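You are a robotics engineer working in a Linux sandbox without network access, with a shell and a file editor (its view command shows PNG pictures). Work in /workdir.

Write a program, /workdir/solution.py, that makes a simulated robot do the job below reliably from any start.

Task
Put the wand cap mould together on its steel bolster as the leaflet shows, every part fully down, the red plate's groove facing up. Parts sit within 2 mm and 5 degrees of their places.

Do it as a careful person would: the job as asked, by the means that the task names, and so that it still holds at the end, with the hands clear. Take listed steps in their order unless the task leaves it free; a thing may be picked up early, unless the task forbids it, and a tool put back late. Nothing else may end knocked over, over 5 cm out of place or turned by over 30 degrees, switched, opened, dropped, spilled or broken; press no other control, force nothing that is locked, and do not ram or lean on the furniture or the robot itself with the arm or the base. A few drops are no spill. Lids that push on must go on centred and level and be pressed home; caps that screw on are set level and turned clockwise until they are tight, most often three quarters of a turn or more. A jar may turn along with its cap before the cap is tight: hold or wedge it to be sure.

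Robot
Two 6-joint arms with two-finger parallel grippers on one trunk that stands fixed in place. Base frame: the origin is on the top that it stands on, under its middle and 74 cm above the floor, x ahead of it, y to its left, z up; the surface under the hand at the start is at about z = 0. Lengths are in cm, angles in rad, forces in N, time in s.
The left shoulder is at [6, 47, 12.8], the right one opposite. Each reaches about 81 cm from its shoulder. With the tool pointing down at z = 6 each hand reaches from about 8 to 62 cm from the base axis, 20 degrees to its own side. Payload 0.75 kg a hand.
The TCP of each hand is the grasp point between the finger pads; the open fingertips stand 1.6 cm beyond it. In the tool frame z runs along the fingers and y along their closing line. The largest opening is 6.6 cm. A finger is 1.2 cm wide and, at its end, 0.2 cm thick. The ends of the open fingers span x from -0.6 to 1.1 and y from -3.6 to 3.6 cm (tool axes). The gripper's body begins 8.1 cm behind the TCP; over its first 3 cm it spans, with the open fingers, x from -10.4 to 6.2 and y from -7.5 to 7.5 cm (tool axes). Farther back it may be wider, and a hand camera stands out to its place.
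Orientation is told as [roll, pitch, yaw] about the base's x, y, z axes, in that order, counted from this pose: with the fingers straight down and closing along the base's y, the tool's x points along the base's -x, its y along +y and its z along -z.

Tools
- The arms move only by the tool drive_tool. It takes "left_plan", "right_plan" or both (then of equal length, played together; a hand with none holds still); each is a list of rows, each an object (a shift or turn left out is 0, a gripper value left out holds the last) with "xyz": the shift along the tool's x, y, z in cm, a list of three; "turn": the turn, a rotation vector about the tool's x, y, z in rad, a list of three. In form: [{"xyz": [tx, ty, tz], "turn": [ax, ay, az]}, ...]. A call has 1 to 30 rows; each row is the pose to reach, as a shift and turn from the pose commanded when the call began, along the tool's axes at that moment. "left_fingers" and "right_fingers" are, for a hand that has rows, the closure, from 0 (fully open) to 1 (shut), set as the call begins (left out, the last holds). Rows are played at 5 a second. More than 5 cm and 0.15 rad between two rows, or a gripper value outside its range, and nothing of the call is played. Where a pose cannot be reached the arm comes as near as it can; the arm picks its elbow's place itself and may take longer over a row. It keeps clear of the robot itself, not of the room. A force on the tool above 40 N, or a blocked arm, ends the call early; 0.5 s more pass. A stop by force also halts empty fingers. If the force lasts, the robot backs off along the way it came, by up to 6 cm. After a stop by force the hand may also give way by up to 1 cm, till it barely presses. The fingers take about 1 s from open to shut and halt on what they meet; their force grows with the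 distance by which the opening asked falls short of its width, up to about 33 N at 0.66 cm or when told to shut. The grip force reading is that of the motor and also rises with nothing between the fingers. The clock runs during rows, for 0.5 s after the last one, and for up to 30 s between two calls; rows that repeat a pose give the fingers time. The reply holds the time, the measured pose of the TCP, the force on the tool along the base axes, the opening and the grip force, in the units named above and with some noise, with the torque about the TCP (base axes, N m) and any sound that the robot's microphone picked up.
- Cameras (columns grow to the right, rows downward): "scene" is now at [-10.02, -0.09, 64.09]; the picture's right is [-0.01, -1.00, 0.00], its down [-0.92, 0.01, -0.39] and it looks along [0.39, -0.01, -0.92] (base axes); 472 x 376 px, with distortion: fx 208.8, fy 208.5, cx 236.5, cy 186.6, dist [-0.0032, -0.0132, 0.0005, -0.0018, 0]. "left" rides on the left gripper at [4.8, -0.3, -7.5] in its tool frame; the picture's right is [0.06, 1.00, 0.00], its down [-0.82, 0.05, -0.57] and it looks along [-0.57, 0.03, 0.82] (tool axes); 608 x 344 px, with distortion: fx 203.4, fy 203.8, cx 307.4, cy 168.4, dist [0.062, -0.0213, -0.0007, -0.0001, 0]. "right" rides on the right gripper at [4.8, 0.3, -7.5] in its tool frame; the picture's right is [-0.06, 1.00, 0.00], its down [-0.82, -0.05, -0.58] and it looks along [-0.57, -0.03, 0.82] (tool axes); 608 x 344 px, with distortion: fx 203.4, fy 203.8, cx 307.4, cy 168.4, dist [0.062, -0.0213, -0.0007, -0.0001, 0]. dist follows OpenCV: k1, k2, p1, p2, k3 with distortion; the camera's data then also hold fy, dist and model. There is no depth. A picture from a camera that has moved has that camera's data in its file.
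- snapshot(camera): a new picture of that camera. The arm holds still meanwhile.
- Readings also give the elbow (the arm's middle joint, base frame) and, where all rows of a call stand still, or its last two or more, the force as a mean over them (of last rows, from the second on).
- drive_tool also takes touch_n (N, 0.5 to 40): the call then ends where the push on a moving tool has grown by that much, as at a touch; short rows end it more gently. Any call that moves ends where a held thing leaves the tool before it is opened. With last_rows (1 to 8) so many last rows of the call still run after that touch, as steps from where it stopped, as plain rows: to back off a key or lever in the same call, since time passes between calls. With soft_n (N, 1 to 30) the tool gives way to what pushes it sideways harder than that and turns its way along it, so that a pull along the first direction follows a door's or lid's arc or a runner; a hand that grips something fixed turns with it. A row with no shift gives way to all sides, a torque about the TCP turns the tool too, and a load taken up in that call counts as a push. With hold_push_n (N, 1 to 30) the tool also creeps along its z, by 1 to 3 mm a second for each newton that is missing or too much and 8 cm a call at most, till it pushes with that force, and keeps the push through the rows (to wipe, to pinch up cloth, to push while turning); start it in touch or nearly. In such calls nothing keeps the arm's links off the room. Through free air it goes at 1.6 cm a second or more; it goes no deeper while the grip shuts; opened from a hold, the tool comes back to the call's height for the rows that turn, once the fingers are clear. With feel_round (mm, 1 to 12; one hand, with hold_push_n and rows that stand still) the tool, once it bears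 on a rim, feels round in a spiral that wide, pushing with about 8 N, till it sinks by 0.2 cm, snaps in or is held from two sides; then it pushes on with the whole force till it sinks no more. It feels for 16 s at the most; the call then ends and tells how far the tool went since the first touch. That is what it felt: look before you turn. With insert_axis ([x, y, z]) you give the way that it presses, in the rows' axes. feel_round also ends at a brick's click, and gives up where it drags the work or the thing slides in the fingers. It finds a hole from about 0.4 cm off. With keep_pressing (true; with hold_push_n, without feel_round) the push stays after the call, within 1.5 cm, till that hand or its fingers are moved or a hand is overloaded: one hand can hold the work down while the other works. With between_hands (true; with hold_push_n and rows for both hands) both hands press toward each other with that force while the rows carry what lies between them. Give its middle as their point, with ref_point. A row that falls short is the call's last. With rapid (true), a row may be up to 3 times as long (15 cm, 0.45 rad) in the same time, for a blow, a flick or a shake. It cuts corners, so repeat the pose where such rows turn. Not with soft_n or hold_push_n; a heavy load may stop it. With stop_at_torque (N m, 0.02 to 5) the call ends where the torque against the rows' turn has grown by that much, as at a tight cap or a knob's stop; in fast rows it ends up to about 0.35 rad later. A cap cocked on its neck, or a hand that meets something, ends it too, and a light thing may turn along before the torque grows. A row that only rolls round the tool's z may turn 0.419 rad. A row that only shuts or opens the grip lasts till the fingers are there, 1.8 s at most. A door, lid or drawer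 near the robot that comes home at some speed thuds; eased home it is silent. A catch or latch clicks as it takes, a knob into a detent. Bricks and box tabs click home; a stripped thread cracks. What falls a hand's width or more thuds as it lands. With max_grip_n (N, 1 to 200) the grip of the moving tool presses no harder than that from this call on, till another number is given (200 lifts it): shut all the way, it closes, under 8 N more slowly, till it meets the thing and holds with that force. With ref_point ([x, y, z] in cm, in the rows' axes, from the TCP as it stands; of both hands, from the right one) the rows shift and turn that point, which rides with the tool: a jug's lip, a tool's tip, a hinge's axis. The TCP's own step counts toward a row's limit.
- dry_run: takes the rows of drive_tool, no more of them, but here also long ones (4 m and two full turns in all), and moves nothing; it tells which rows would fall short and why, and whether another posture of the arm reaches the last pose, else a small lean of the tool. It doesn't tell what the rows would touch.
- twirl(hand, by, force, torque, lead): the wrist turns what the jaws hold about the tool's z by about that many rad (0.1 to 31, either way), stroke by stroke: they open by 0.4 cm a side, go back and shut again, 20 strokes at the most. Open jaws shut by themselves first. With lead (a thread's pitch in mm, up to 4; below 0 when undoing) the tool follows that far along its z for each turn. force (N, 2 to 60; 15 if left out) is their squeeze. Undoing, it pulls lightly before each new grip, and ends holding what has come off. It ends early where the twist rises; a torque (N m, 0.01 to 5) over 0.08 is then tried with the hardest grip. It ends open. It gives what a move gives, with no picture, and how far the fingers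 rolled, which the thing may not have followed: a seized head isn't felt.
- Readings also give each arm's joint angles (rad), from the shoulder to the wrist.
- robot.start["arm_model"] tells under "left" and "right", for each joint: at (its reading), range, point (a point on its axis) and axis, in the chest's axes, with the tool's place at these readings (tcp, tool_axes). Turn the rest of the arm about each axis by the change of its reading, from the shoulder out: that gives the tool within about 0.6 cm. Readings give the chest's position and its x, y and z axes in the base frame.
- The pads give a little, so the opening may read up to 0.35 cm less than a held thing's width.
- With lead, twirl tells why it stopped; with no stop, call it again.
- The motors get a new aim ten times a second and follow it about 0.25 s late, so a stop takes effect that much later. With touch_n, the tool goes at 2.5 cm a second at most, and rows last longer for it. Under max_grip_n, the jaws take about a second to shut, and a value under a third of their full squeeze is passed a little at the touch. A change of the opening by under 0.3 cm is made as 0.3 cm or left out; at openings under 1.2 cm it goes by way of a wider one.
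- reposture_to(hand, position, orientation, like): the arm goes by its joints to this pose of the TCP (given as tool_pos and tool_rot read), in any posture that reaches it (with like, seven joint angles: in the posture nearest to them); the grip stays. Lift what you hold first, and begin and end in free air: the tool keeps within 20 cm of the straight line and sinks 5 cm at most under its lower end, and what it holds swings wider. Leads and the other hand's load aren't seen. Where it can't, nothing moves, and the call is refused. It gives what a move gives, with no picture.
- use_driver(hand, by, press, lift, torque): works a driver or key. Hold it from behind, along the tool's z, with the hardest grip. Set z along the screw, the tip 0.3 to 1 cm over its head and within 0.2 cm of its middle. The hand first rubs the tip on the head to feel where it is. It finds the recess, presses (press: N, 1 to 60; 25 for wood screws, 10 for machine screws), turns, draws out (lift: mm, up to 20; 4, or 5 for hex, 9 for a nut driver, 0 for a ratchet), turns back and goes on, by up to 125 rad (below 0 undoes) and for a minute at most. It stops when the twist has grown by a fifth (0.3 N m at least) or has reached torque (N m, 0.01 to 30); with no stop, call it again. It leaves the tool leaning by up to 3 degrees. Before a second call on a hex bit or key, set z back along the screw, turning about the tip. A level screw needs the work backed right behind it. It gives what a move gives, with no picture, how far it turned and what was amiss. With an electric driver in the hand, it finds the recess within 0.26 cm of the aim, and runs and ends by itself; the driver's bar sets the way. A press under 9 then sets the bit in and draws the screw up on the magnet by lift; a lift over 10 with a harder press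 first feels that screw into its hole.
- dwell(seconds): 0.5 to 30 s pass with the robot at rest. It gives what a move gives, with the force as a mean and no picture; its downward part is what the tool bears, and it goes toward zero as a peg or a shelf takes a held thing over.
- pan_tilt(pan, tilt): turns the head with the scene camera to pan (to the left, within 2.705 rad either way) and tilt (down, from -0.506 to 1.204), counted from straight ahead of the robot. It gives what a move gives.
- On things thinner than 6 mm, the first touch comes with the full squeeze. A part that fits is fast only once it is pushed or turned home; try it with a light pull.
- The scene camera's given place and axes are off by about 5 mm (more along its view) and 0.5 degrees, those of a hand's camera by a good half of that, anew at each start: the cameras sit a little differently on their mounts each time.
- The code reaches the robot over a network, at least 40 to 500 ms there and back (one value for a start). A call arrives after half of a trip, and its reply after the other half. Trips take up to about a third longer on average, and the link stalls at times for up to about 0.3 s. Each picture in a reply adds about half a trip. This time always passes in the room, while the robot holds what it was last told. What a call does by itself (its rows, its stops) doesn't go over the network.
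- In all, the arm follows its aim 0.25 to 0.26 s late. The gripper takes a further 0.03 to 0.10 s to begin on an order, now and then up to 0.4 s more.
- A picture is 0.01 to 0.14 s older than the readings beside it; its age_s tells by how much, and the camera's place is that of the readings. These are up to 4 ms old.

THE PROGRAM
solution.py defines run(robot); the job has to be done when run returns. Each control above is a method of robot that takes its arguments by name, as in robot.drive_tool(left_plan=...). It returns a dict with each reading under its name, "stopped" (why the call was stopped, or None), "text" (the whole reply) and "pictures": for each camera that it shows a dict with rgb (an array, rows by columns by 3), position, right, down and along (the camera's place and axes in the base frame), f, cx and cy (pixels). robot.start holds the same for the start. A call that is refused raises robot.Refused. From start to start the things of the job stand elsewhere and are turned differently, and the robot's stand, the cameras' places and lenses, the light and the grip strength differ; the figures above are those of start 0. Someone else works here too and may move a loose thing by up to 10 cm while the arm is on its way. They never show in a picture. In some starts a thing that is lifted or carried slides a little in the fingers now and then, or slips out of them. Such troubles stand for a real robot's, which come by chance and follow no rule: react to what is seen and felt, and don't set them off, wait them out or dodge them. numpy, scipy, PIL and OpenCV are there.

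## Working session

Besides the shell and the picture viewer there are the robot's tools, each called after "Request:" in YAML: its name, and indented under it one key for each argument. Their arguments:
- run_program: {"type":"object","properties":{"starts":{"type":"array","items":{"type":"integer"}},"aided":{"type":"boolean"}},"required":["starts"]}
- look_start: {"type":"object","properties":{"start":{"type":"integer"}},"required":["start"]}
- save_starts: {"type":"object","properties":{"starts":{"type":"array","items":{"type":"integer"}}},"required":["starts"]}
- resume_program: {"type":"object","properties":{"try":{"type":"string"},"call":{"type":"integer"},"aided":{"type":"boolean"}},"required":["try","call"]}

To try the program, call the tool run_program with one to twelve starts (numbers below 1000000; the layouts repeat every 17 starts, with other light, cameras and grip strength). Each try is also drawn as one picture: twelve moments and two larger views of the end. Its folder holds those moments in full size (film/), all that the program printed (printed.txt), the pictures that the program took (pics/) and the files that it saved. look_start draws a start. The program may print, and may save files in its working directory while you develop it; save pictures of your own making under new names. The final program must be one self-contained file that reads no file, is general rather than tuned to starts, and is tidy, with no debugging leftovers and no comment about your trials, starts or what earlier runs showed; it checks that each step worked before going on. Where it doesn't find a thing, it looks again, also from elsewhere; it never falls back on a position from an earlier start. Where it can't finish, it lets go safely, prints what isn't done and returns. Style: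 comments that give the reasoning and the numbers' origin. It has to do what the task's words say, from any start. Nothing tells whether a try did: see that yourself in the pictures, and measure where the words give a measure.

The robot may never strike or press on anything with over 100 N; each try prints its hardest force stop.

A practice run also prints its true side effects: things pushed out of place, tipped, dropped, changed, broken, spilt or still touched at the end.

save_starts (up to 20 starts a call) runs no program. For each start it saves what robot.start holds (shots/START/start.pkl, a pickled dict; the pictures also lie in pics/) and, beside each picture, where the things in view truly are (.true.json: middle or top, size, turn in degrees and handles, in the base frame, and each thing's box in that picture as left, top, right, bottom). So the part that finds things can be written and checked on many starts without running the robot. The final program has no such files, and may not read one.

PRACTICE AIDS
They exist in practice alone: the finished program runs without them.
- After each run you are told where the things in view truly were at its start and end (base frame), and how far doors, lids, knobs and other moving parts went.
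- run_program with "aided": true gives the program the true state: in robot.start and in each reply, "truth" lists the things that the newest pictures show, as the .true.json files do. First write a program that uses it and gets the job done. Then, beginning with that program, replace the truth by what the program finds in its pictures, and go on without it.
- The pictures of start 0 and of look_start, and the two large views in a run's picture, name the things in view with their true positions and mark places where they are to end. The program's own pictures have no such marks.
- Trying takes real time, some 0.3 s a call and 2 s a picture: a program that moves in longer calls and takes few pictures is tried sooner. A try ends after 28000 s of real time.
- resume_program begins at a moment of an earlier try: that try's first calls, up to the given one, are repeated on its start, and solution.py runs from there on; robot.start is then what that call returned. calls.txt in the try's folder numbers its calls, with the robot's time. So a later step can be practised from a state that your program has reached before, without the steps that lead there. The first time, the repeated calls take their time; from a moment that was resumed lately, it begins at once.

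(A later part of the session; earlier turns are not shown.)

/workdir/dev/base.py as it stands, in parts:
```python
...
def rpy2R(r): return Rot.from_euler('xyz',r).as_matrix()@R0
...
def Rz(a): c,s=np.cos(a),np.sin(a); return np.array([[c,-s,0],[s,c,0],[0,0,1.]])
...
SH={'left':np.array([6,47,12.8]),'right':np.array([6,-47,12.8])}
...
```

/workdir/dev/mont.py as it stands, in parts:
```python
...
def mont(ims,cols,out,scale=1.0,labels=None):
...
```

View /workdir/view/a.png

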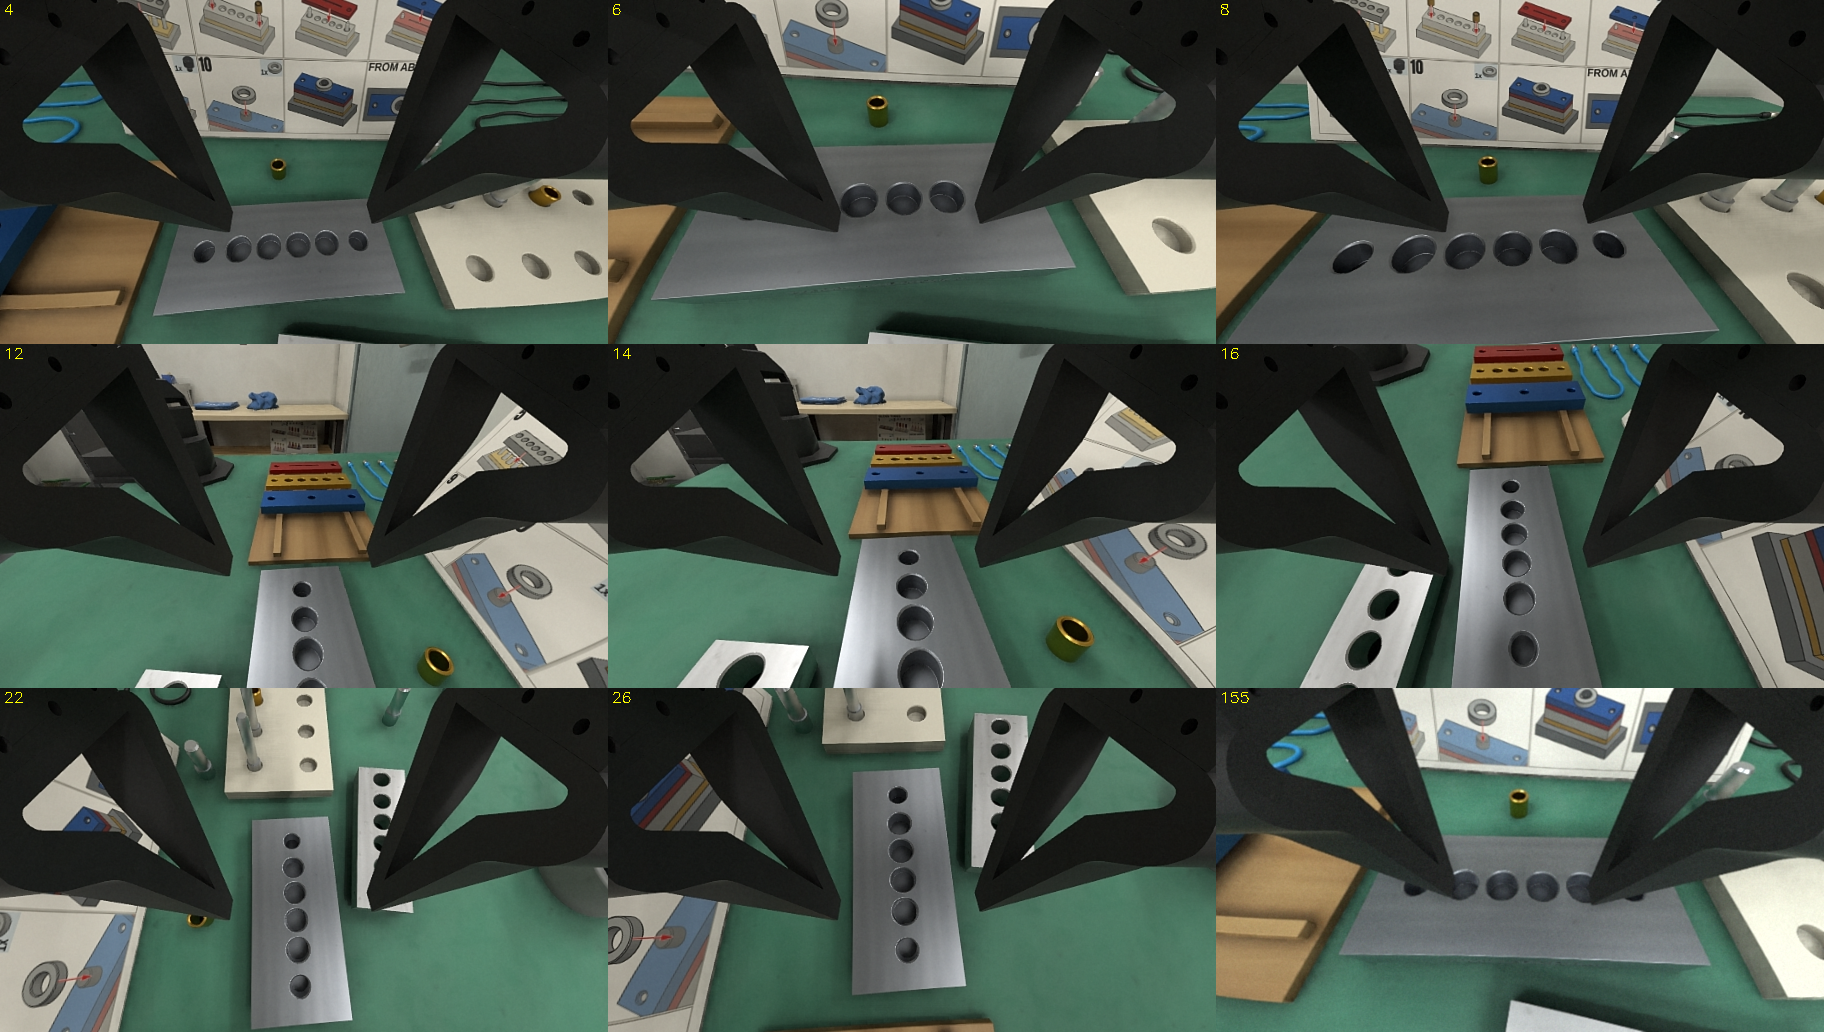

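View /workdir/view/b.png

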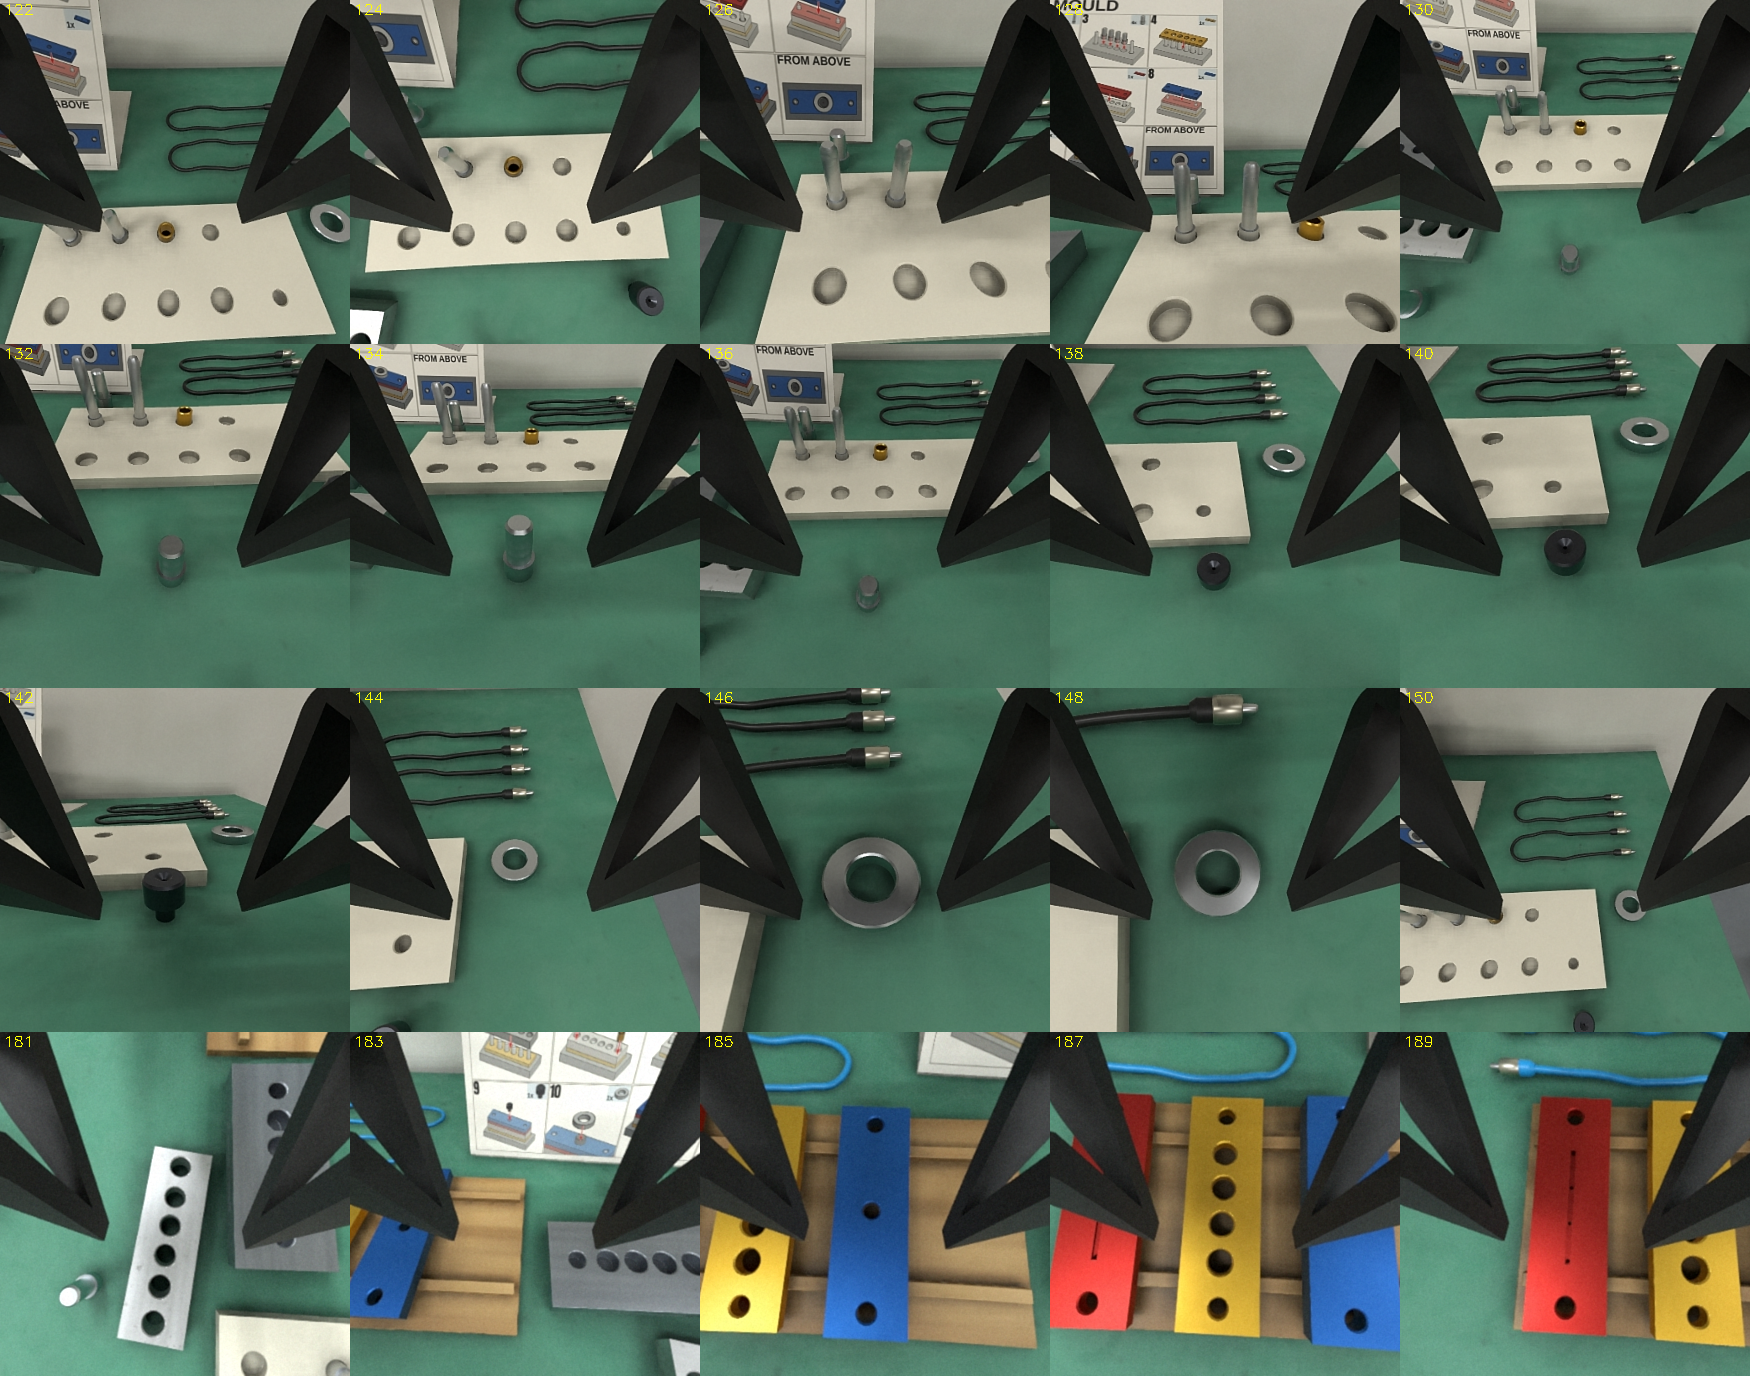

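```bash
cd /workdir; python3 - <<'EOF'
import sys; sys.path.insert(0,'/workdir/dev')
from base import *; from mont import mont
L=pickle.load(open('runs/004_start0/log.pkl','rb'))
def c(i,x,y,w=50):
    k,a,r=L[i]; im=r['pictures'][a[0]]['rgb'][::-1,::-1]
    y=min(max(y,w),344-w)
    im=im[y-w:y+w,x-w:x+w].astype(float)
    return (np.clip(im/np.percentile(im,99),0,1)**0.8*255).astype(np.uint8)
mont([c(6,312,198),c(16,303,280),c(14,303,235),c(134,298,205),c(128,298,200),c(142,295,208),c(146,301,194),c(14,464,294)],4,'a',4.5)
EOF
```

```text
(no output)
```

View /workdir/view/a.png

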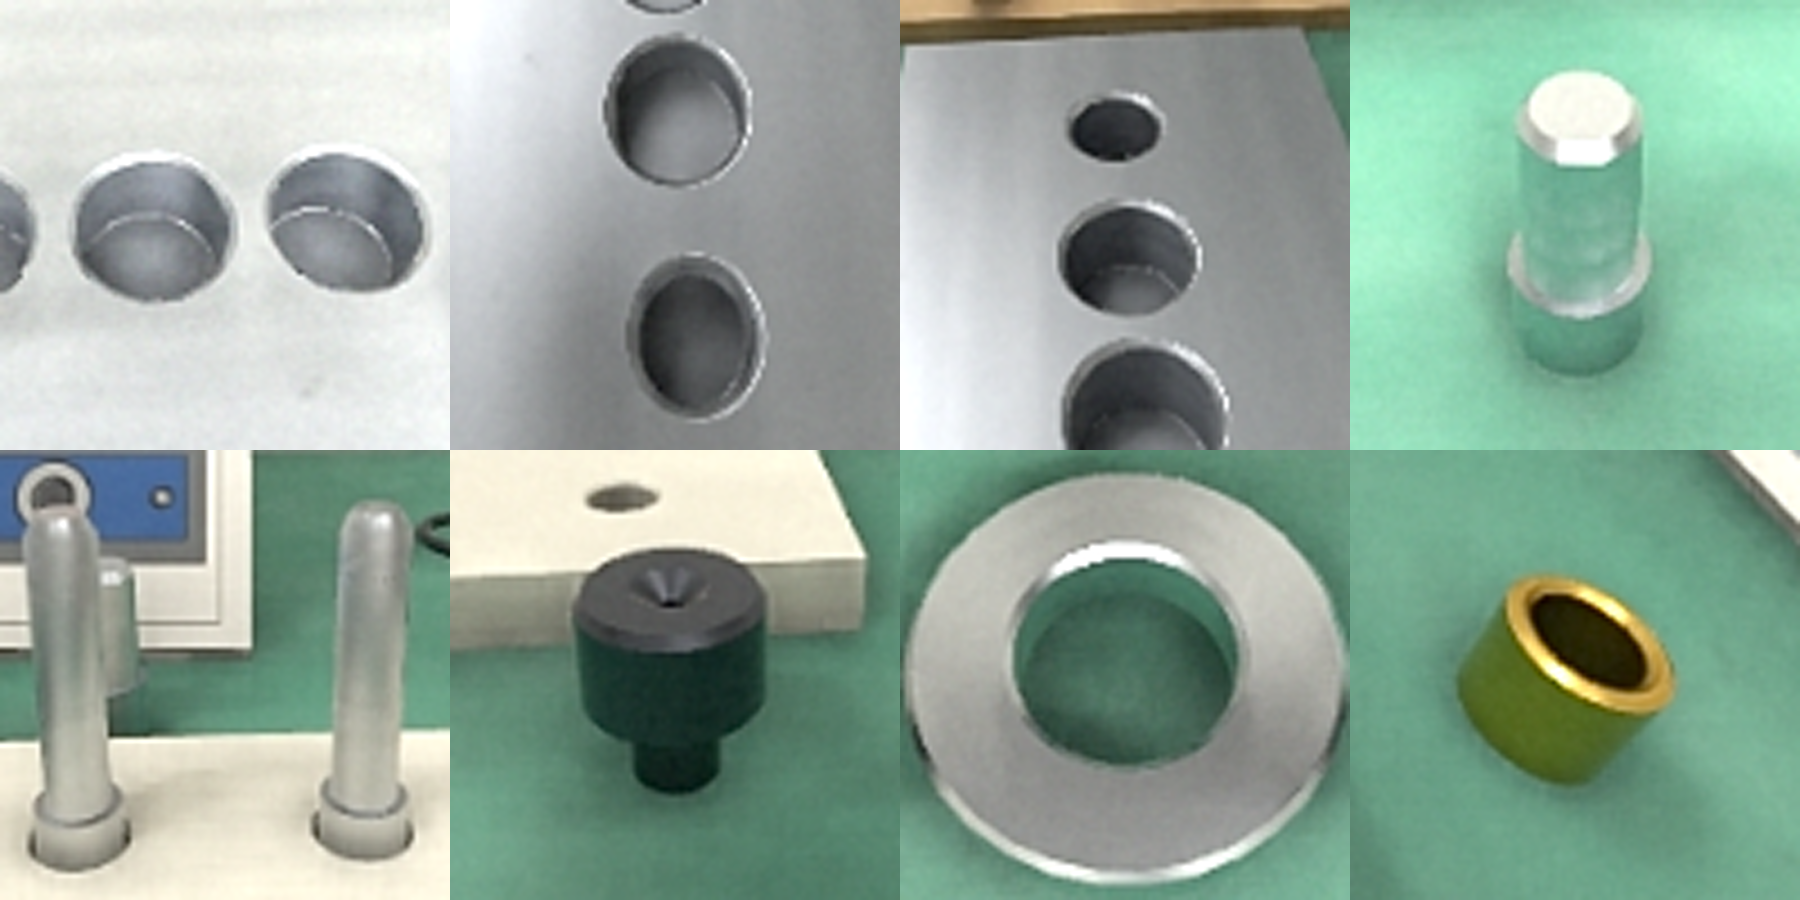

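```bash
cd /workdir; cat > dev/vis0.py <<'EOF'
from base import *
def T4(R=np.eye(3),p=(0,0,0)):
    T=np.eye(4); T[:3,:3]=R; T[:3,3]=p; return T
inv=np.linalg.inv
def ap(T,P): return P@T[:3,:3].T+T[:3,3]
def expm(x): return T4(Rot.from_rotvec(x[3:]).as_matrix(),x[:3])
def logm(T): return np.r_[T[:3,3],Rot.from_matrix(T[:3,:3]).as_rotvec()]
class View:
    def __init__(s,pic):
        s.rgb=pic['rgb']; s.f=np.array([pic['f'],pic['fy']]); s.c=np.array([pic['cx'],pic['cy']]); s.dist=np.array(pic['dist'])
        s.read=T4(Rot.from_matrix(np.c_[pic['right'],pic['down'],pic['along']]).as_matrix(),pic['position'])
        s.img=cv2.GaussianBlur(np.log(s.rgb.astype(np.float32)+25),(0,0),0.7)
        s.h,s.w=s.rgb.shape[:2]
        g=cv2.GaussianBlur(s.rgb,(0,0),1).astype(float)
        m=((g.max(2)<np.percentile(g.max(2),30)*1.0+14)&(g.max(2)-g.min(2)<12)).astype(np.uint8)
        m=cv2.morphologyEx(m,cv2.MORPH_OPEN,np.ones((5,5),np.uint8))
        n,lab,st,_=cv2.connectedComponentsWithStats(m)
        s.mask=cv2.dilate(np.isin(lab,[i for i in range(1,n) if st[i,4]>6000]).astype(np.uint8),np.ones((7,7),np.uint8))>0
    def project(s,P):
        z=np.maximum(P[...,2],1e-3); x=P[...,0]/z; y=P[...,1]/z; r=np.minimum(x*x+y*y,3.3); k1,k2,p1,p2,k3=s.dist
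        k=1+r*(k1+r*(k2+r*k3))
        return np.stack([x*k+2*p1*x*y+p2*(r+2*x*x),y*k+p1*(r+2*y*y)+2*p2*x*y],-1)*s.f+s.c
    def ok(s,u):
        o=(u[...,0]>3)&(u[...,0]<s.w-4)&(u[...,1]>3)&(u[...,1]<s.h-4)
        i=np.clip(u[...,0],0,s.w-1).astype(int); j=np.clip(u[...,1],0,s.h-1).astype(int)
        return o&~s.mask[j,i]
    def sample(s,img,u):
        f=u.reshape(-1,u.shape[-2],2).astype(np.float32)
        return cv2.remap(img,f,None,cv2.INTER_LINEAR,borderMode=cv2.BORDER_REPLICATE).reshape(u.shape[:-1]+(-1,))
def circle(x,y,z,r,n):
    a=np.arange(n)*2*np.pi/n
    return np.c_[x+r*np.cos(a),y+r*np.sin(a),np.full(n,z)],np.c_[-np.sin(a),np.cos(a),np.zeros(n)]
def line(a,b,step=0.3):
    a=np.array(a,float);b=np.array(b,float); n=max(2,int(np.linalg.norm(b-a)/step)); t=(np.arange(n)+.5)/n
    return a+t[:,None]*(b-a),np.tile((b-a)/np.linalg.norm(b-a),(n,1))
def slab(L,W,holes):
    c=[(-L/2,-W/2,0),(L/2,-W/2,0),(L/2,W/2,0),(-L/2,W/2,0)]
    E=[line(c[i],c[(i+1)%4]) for i in range(4)]+[circle(x,y,-d,r,24) for x,y,r,d in holes]
    return np.vstack([e[0] for e in E]),np.vstack([e[1] for e in E]),np.concatenate([np.full(len(e[0]),i) for i,e in enumerate(E)])
def normals(v,T,P,D):
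    u=v.project(ap(T,P)); t=v.project(ap(T,P+D*0.01))-u; t/=np.linalg.norm(t,axis=-1,keepdims=True)+1e-9
    return u,np.stack([t[:,1],-t[:,0]],-1),t
def search(v,u,n,t,reach):
    k=np.arange(-reach-1,reach+1.01,0.5)
    pts=u[:,None]+k[None,:,None]*n[:,None]
    pr=sum(v.sample(v.img,pts+o*t[:,None]) for o in(-1,0,1))/3
    g=np.linalg.norm(pr[:,2:]-pr[:,:-2],axis=2); k=k[1:-1]
    pk=(g[:,1:-1]>=g[:,:-2])&(g[:,1:-1]>g[:,2:])
    sc=pk*np.sqrt(g[:,1:-1])*np.exp(-0.5*(k[1:-1]/reach*1.3)**2)
    i=sc.argmax(1)+1; r=np.arange(len(u)); a,b,c=g[r,i-1],g[r,i],g[r,i+1]
    return k[i]+0.25*(a-c)/np.minimum(a-2*b+c,-1e-6),b*(sc.max(1)>0)
def coarse(v,T,P,D,R=45):
    im=cv2.GaussianBlur(v.img,(0,0),1.2); gx=cv2.Sobel(im,-1,1,0)/8; gy=cv2.Sobel(im,-1,0,1)/8
    a=(gx*gx-gy*gy).sum(2); b=2*(gx*gy).sum(2); m=np.hypot(a,b); w=1/(m+0.02**2)*~v.mask
    F=cv2.GaussianBlur(np.dstack([a*w,b*w]).astype(np.float32),(0,0),1.5); F=np.pad(F,((R,R),(R,R),(0,0)))
    best=(-1,)
    for yaw in np.radians(np.arange(-6,7,2.)):
      for dz in(-1.5,-0.75,0,0.75,1.5):
        T1=T@T4(Rz(yaw),(0,0,dz)); u,n,t=normals(v,T1,P,D); S=0
        for (x,y),(c,s) in zip(np.round(u).astype(int),n):
            if 0<=x<v.w and 0<=y<v.h: S=S+F[y:y+2*R+1,x:x+2*R+1]@np.array([c*c-s*s,2*c*s],np.float32)
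        j,i=np.unravel_index(S.argmax(),S.shape)
        if S.max()>best[0]: best=(S.max(),T1,u+[i-R,j-R],n)
    return step(v,best[1],P,best[2],best[3],np.ones(len(P))*v.ok(best[2]),False)[0]
def step(v,T,P,tg,n,w,robust=True,sig=0.6):
    for it in range(4):
        u=v.project(ap(T,P)); r=((tg-u)*n).sum(1)
        J=np.stack([((v.project(ap(T@expm(e*1e-4),P))-u)*n).sum(1)/1e-4 for e in np.eye(6)],1)
        ww=w/(1+(r/sig)**2) if robust else w
        H=J.T@(J*ww[:,None]); T=T@expm(np.linalg.solve(H+np.diag([.1,.1,.1,30,30,30]),J.T@(ww*r)))
    return T,r,H
def fit(v,T,P,D,reaches=(6,4,3,2,2,1.5)):
    for reach in reaches:
        u,n,t=normals(v,T,P,D); d,g=search(v,u,n,t,reach); w=v.ok(u)*np.clip(g/0.08,0,1)
        T,r,H=step(v,T,P,u+d[:,None]*n,n,w,sig=reach/3)
    return T,r,w,u+d[:,None]*n,n
def draw(v,T,P,col=(255,0,0),k=2,im=None):
    if im is None: im=cv2.resize(v.rgb,None,fx=k,fy=k,interpolation=cv2.INTER_CUBIC)
    for x,y in (v.project(ap(T,P))+0.5)*k-0.5:
        if 0<=x<im.shape[1]-1 and 0<=y<im.shape[0]-1: im[int(round(y)),int(round(x))]=col
    return im
EOF
cat > dev/an2.py <<'EOF'
import sys; sys.path.insert(0,'/workdir/dev')
from vis0 import *; from mont import mont
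np.set_printoptions(linewidth=200,suppress=True)
L=pickle.load(open('runs/004_start0/log.pkl','rb'))
holes=[(-6.8,0,.85,.1),(6.8,0,.85,.1)]+[(x,0,1.05,.1) for x in(-3.9,-1.3,1.3,3.9)]
P,D,G=slab(19,8.4,holes); B=T4(Rz(np.radians(-89)),(32.4,2.9,2.4))
out=[];ims=[]
for i,(k,a,r) in enumerate(L):
    if k=='snap' and a[1] in('bol','step'):
        h=a[0]; v=View(r['pictures'][h]); T=inv(v.read)@B
        T=coarse(v,T,P,D); T,res,w,tg,n=fit(v,T,P,D)
        C=B@inv(T); tool=T4(rpy2R(a[2][h+'_tool_rot']),a[2][h+'_tool_pos']); M=inv(tool)@v.read
        tt=C@inv(M)
        print(i,h[0],'dp',(tt[:3,3]-tool[:3,3]).round(2),'dR',np.degrees(logm(tt@inv(tool))[3:]).round(2),'rms %.2f'%np.sqrt((w*np.minimum(res**2,1)).sum()/w.sum()),int(w.sum()),np.delete(a[2][h+'_joint angles'],2).round(2))
        out.append(dict(i=i,h=h,v=v,T=T,tg=tg,n=n,w=w,rd=a[2],M=M))
        ims.append(draw(v,T,P)[::-1,::-1])
pickle.dump(out,open('/tmp/bol.pkl','wb'))
mont([ims[k] for k in(1,6,11,27)],2,'a',0.75)
EOF
python3 dev/an2.py
```

```text
4 r dp [ 0.62 -0.07  0.03] dR [-0.98 -0.01  0.02] rms 0.21 293 [1.1  0.8  0.65 0.   1.72 1.09]
6 r dp [ 0.54 -0.13 -0.  ] dR [-0.82 -0.28  0.14] rms 0.24 190 [1.1  0.8  0.91 0.   1.47 1.1 ]
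8 r dp [ 0.53 -0.1   0.16] dR [-1.05 -0.44 -0.08] rms 0.40 238 [ 1.2   0.71  1.08 -0.33  1.29  1.27]
10 r dp [0.36 0.16 0.03] dR [-0.64 -0.51  0.05] rms 0.24 222 [ 1.13  0.49  1.26 -0.14  1.06  0.39]
12 r dp [0.1  0.37 0.09] dR [-1.05  0.32  0.3 ] rms 0.27 171 [ 1.04  0.54  1.14  0.19  1.13 -0.58]
14 r dp [0.03 0.29 0.05] dR [-0.77  0.13  0.26] rms 0.29 189 [ 1.04  0.58  1.23  0.2   1.   -0.61]
16 r dp [0.07 0.34 0.03] dR [-0.76  0.1   0.08] rms 0.34 289 [ 1.06  0.7   0.95  0.    1.5  -0.52]
18 r dp [0.42 0.22 0.03] dR [-0.8  -0.19 -0.05] rms 0.22 191 [ 1.13  0.59  1.03 -0.12  1.23  0.36]
20 r dp [ 0.44 -0.37 -0.2 ] dR [-1.15 -0.14  0.32] rms 0.21 301 [0.96 0.7  0.84 0.35 1.54 1.74]
22 r dp [ 0.15 -0.58 -0.23] dR [-1.18  0.19  0.27] rms 0.29 323 [1.03 0.54 1.12 0.2  1.19 2.55]
24 r dp [ 0.08 -0.45 -0.34] dR [-1.26  0.09  0.34] rms 0.28 326 [1.   0.46 1.36 0.36 0.9  2.4 ]
26 r dp [ 0.16 -0.54 -0.25] dR [-1.24  0.06  0.25] rms 0.28 326 [1.06 0.63 1.07 0.2  1.1  2.56]
28 r dp [ 0.39 -0.4  -0.06] dR [-1.04 -0.16  0.26] rms 0.21 257 [0.99 0.56 0.99 0.18 1.55 1.77]
30 r dp [ 0.6  -0.07  0.06] dR [-1.04  0.16  0.09] rms 0.20 292 [1.06 0.48 1.11 0.   1.55 1.07]
42 r dp [0.09 0.34 0.1 ] dR [-0.88  0.31  0.33] rms 0.29 198 [ 1.01  0.5   1.2   0.21  1.12 -0.63]
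49 r dp [0.07 0.34 0.08] dR [-0.8   0.31  0.31] rms 0.29 202 [ 1.02  0.5   1.22  0.21  1.11 -0.62]
56 r dp [0.06 0.34 0.05] dR [-0.72  0.1   0.35] rms 0.31 212 [ 1.03  0.5   1.25  0.2   1.09 -0.6 ]
63 r dp [0.01 0.35 0.08] dR [-0.84 -0.08  0.28] rms 0.27 203 [ 1.02  0.49  1.23  0.2   1.1  -0.61]
70 r dp [0.05 0.32 0.1 ] dR [-0.88  0.23  0.21] rms 0.30 185 [ 1.03  0.51  1.19  0.2   1.12 -0.6 ]
77 r dp [0.04 0.33 0.07] dR [-0.89  0.09  0.31] rms 0.29 204 [ 1.02  0.51  1.22  0.2   1.11 -0.61]
84 r dp [0.05 0.32 0.09] dR [-0.79  0.3   0.26] rms 0.28 223 [ 1.02  0.49  1.27  0.21  1.09 -0.63]
91 r dp [0.09 0.35 0.09] dR [-0.87  0.37  0.28] rms 0.27 204 [ 1.02  0.48  1.23  0.21  1.1  -0.62]
98 r dp [0.01 0.35 0.09] dR [-0.82 -0.05  0.34] rms 0.27 203 [ 1.02  0.49  1.22  0.2   1.13 -0.61]
105 r dp [0.04 0.35 0.08] dR [-0.88  0.03  0.27] rms 0.27 199 [ 1.02  0.49  1.23  0.2   1.11 -0.61]
112 r dp [0.05 0.31 0.05] dR [-0.8   0.1   0.36] rms 0.30 218 [ 1.02  0.52  1.24  0.21  1.08 -0.63]
119 r dp [0.05 0.31 0.07] dR [-0.77  0.17  0.29] rms 0.28 222 [ 1.02  0.52  1.24  0.2   1.1  -0.62]
153 l dp [-0.13  0.41 -0.06] dR [-0.44  0.72 -0.99] rms 0.28 294 [1.05 0.55 1.09 0.   1.53 1.05]
155 l dp [-0.17  0.36 -0.06] dR [-0.36  0.54 -0.91] rms 0.26 191 [1.05 0.6  1.23 0.   1.32 1.05]
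157 l dp [-0.08  0.43 -0.16] dR [-0.18  0.52 -0.85] rms 0.50 288 [ 1.16  0.53  1.38 -0.34  1.15  1.28]
159 l dp [ 0.11  0.4  -0.15] dR [-0.26  0.2  -0.8 ] rms 0.36 232 [ 1.08  0.34  1.51 -0.12  0.96  0.35]
161 l dp [ 0.22  0.23 -0.11] dR [-0.72  0.08 -0.8 ] rms 0.31 163 [ 0.99  0.39  1.39  0.22  1.05 -0.67]
163 l dp [ 0.19  0.2  -0.07] dR [-0.54 -0.09 -0.73] rms 0.43 181 [ 0.99  0.44  1.46  0.24  0.92 -0.71]
165 l dp [ 0.18  0.32 -0.08] dR [-0.55  0.34 -0.84] rms 0.39 273 [ 1.02  0.55  1.22  0.01  1.39 -0.55]
167 l dp [ 0.07  0.36 -0.14] dR [-0.19  0.22 -0.78] rms 0.30 191 [ 1.09  0.41  1.32 -0.11  1.12  0.34]
169 l dp [-0.19  0.21  0.07] dR [-0.83  0.77 -0.93] rms 0.21 299 [0.9  0.52 1.17 0.35 1.43 1.64]
171 l dp [-0.16 -0.02  0.05] dR [-0.56  0.56 -0.88] rms 0.29 300 [0.96 0.39 1.41 0.23 1.1  2.44]
173 l dp [-0.16 -0.05  0.1 ] dR [-0.59  0.21 -0.75] rms 0.33 325 [0.92 0.34 1.61 0.42 0.84 2.27]
175 l dp [-0.2  -0.03  0.07] dR [-0.64  0.36 -0.86] rms 0.37 319 [0.99 0.48 1.4  0.23 0.98 2.47]
177 l dp [-0.1   0.24  0.03] dR [-0.85  1.31 -1.01] rms 0.23 290 [0.93 0.47 1.22 0.18 1.48 1.71]
179 l dp [-0.03  0.42 -0.07] dR [-0.48  0.88 -1.01] rms 0.30 303 [ 1.02  0.35  1.31 -0.    1.47  1.02]
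```

```bash
cd /workdir; cat > dev/an3.py <<'EOF'
import sys,json; sys.path.insert(0,'/workdir/dev')
from vis0 import *; from mont import mont
np.set_printoptions(linewidth=200,suppress=True)
O=pickle.load(open('/tmp/bol.pkl','rb'))
# orthophotos of the bolster top
def ortho(v,T,L,W,z=0,k=50):
    X,Y=np.meshgrid((np.arange(int(L*k))+.5)/k-L/2,(np.arange(int(W*k))+.5)/k-W/2)
    u=v.project(ap(T,np.dstack([X,Y,X*0+z]))); return cv2.remap(v.rgb,u.astype(np.float32),None,cv2.INTER_CUBIC)
holes=[(-6.8,0,.85,.1),(6.8,0,.85,.1)]+[(x,0,1.05,.1) for x in(-3.9,-1.3,1.3,3.9)]
P,D,G=slab(19,8.4,holes)
for o in O:
    if o['i'] not in(22,24,26,16,20,171,173,175):continue
    v=o['v'];T=o['T']; u,n,t=normals(v,T,P,D); res=((o['tg']-u)*o['n']).sum(1); s=''
    for g in range(10):
        m=(G==g)&(o['w']>0.3)
        if m.sum()<8: continue
        N=np.c_[D[m,1],-D[m,0],D[m,2]]
        J=[((v.project(ap(T,P[m]+e*0.01))-u[m])*o['n'][m]).sum(1)/0.01 for e in(N,np.array([1,0,0]),np.array([0,1,0]))]
        if g<4: s+=' %.2f'%np.median(res[m]/J[0])
        else: s+=' (%.2f %.2f %.2f)'%tuple(np.linalg.lstsq(np.array(J).T,res[m],rcond=None)[0])
    print(o['i'],s)
mont([ortho(o['v'],o['T'],20,4,k=80) for o in O if o['i'] in(16,24,26,8)],1,'a')
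for s in range(17):
    d=pickle.load(open(f'shots/{s}/start.pkl','rb')); t=json.load(open(f'shots/{s}/pics/000_scene.true.json'))['things'][0]
    B=T4(Rz(np.radians(t['yaw'])),np.array(t['centre'])+[0,0,1.2]); o=''
    for h in SH:
        v=View(d['pictures'][h]); T=inv(v.read)@B
        if v.ok(v.project(ap(T,P))).sum()<200: continue
        T=coarse(v,T,P,D); T,res,w,tg,n=fit(v,T,P,D); C=B@inv(T)
        o+=' %s %s %s rms %.2f n%d'%(h,(C[:3,3]-v.read[:3,3]).round(1),np.degrees(logm(C@inv(v.read))[3:]).round(1),np.sqrt((w*np.minimum(res**2,1)).sum()/w.sum()),w.sum())
    print(s,o, d['pictures']['right']['f'],d['pictures']['left']['f'])
EOF
python3 dev/an3.py
```

```text
16  -0.00 -0.00 0.00 (-0.04 -0.02 -0.01) (0.01 -0.03 0.02) (-0.01 -0.01 -0.01) (0.01 0.01 -0.02) (0.02 0.01 -0.00) (0.03 -0.01 -0.02)
20  -0.00 0.00 -0.00 0.00 (0.01 0.01 0.01) (-0.01 -0.01 0.00) (0.02 0.01 -0.01) (0.02 0.01 0.01) (-0.01 0.01 -0.00) (-0.00 -0.01 -0.00)
22  0.00 -0.01 0.00 -0.00 (0.04 -0.01 -0.04) (-0.00 0.02 -0.01) (0.02 -0.00 -0.00) (0.01 0.00 -0.04) (0.01 -0.00 0.01) (0.00 -0.02 0.01)
24  -0.00 -0.00 0.00 0.00 (0.02 0.00 -0.02) (-0.01 -0.00 0.00) (0.04 -0.01 -0.01) (0.03 -0.01 0.00) (-0.01 0.00 0.01) (-0.01 0.00 -0.00)
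26  -0.00 -0.00 0.00 0.00 (0.03 -0.00 -0.00) (-0.01 0.01 0.00) (0.02 0.01 0.01) (0.01 0.00 -0.01) (0.00 -0.02 0.01) (-0.00 -0.00 0.02)
171  0.01 0.01 0.00 (-0.01 0.03 0.01) (-0.01 -0.02 -0.00) (0.02 0.04 0.00) (0.01 0.02 -0.01) (-0.02 -0.02 -0.03) (-0.01 0.01 0.01)
173  0.01 -0.00 0.01 0.00 (-0.01 0.03 -0.01) (-0.00 0.00 -0.00) (0.01 0.04 0.00) (-0.00 -0.01 -0.00) (-0.05 -0.00 -0.01) (-0.01 -0.01 -0.01)
175  0.00 -0.00 0.01 0.02 (-0.05 0.01 -0.01) (-0.01 0.01 -0.00) (-0.01 0.05 -0.00) (0.01 0.04 -0.01) (0.00 0.03 0.01) (-0.00 -0.03 0.01)
0  left [ 0.   0.5 -0.1] [-0.4  0.4 -1. ] rms 0.40 n248 right [0.4 0.1 0.1] [-1.1 -0.1  0. ] rms 0.22 n288 203.4 203.4
1  right [-0.1  0.   0.3] [ 3.4  2.7 -0.7] rms 0.41 n259 203.4 203.4
2  left [ 5.2  5.1 -2.9] [-6.1  8.4  3.7] rms 0.26 n85 right [ 0.4  0.2 -0.4] [0.9 0.2 0.3] rms 0.28 n210 203.4 203.4
3  left [-0.5 -0.1  0.8] [-3.4  0.8 -1.4] rms 0.21 n282 203.4 203.4
4  right [-0.   0.3 -0. ] [ 2.  -1.1  0.3] rms 0.23 n219 203.4 203.4
5  left [0.5 0.7 0.1] [ 1.   1.1 -1.3] rms 0.33 n248 right [ 0.5 -0.1  0.2] [ 1.4  3.6 -1.3] rms 0.46 n284 203.4 203.4
6  left [-0.5 -0.8 -0.1] [-2.  -2.3  2.3] rms 0.25 n270 right [ 0.8 -0.2 -0.2] [0.6 2.7 0.6] rms 0.39 n323 203.4 203.4
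7  left [1.  0.8 0.4] [-0.2  3.3  2.9] rms 0.30 n280 right [2.4 3.1 2.2] [-2.   6.7 -1.1] rms 0.56 n208 203.4 203.4
8  left [ 0.5  1.1 -0. ] [ 2.3  2.7 -1.3] rms 0.39 n326 right [-0.5  0.6 -0.1] [ 3.1 -1.7  0.3] rms 0.22 n326 203.4 203.4
9  right [ 0.6  0.5 -0.5] [ 0.1 -2.3 -0.7] rms 0.18 n139 203.4 203.4
10  left [-0.1  0.2 -0.3] [ 0.6 -1.3 -1.3] rms 0.31 n326 right [ 0.4 -0.5  0.2] [-0.5  0.8 -0.1] rms 0.21 n303 203.4 203.4
11  right [ 0.5  0.3 -0.5] [ 0.5  1.2 -1. ] rms 0.50 n303 203.4 203.4
12  left [ 0.6 -0.2 -0.1] [ 3.4 -2.1 -0.3] rms 0.23 n205 right [-1.4  1.8 -0.9] [ 1.2 -5.8 -1.8] rms 0.43 n248 203.4 203.4
13  203.4 203.4
14  left [ 0.  -0.7 -0.5] [ 3.3 -5.1  0.1] rms 0.40 n247 right [ 1.3 -0.5 -0. ] [-0.   1.9  2.3] rms 0.27 n326 203.4 203.4
15  right [ 0.2  0.2 -0.4] [ 1.  -1.3 -0.7] rms 0.26 n192 203.4 203.4
16  left [-2.7 -5.2  1.2] [ 1.6 -2.4  4.5] rms 0.56 n296 right [ 0.2  0.7 -0.3] [-1.8 -1.4 -2.7] rms 0.26 n252 203.4 203.4
```

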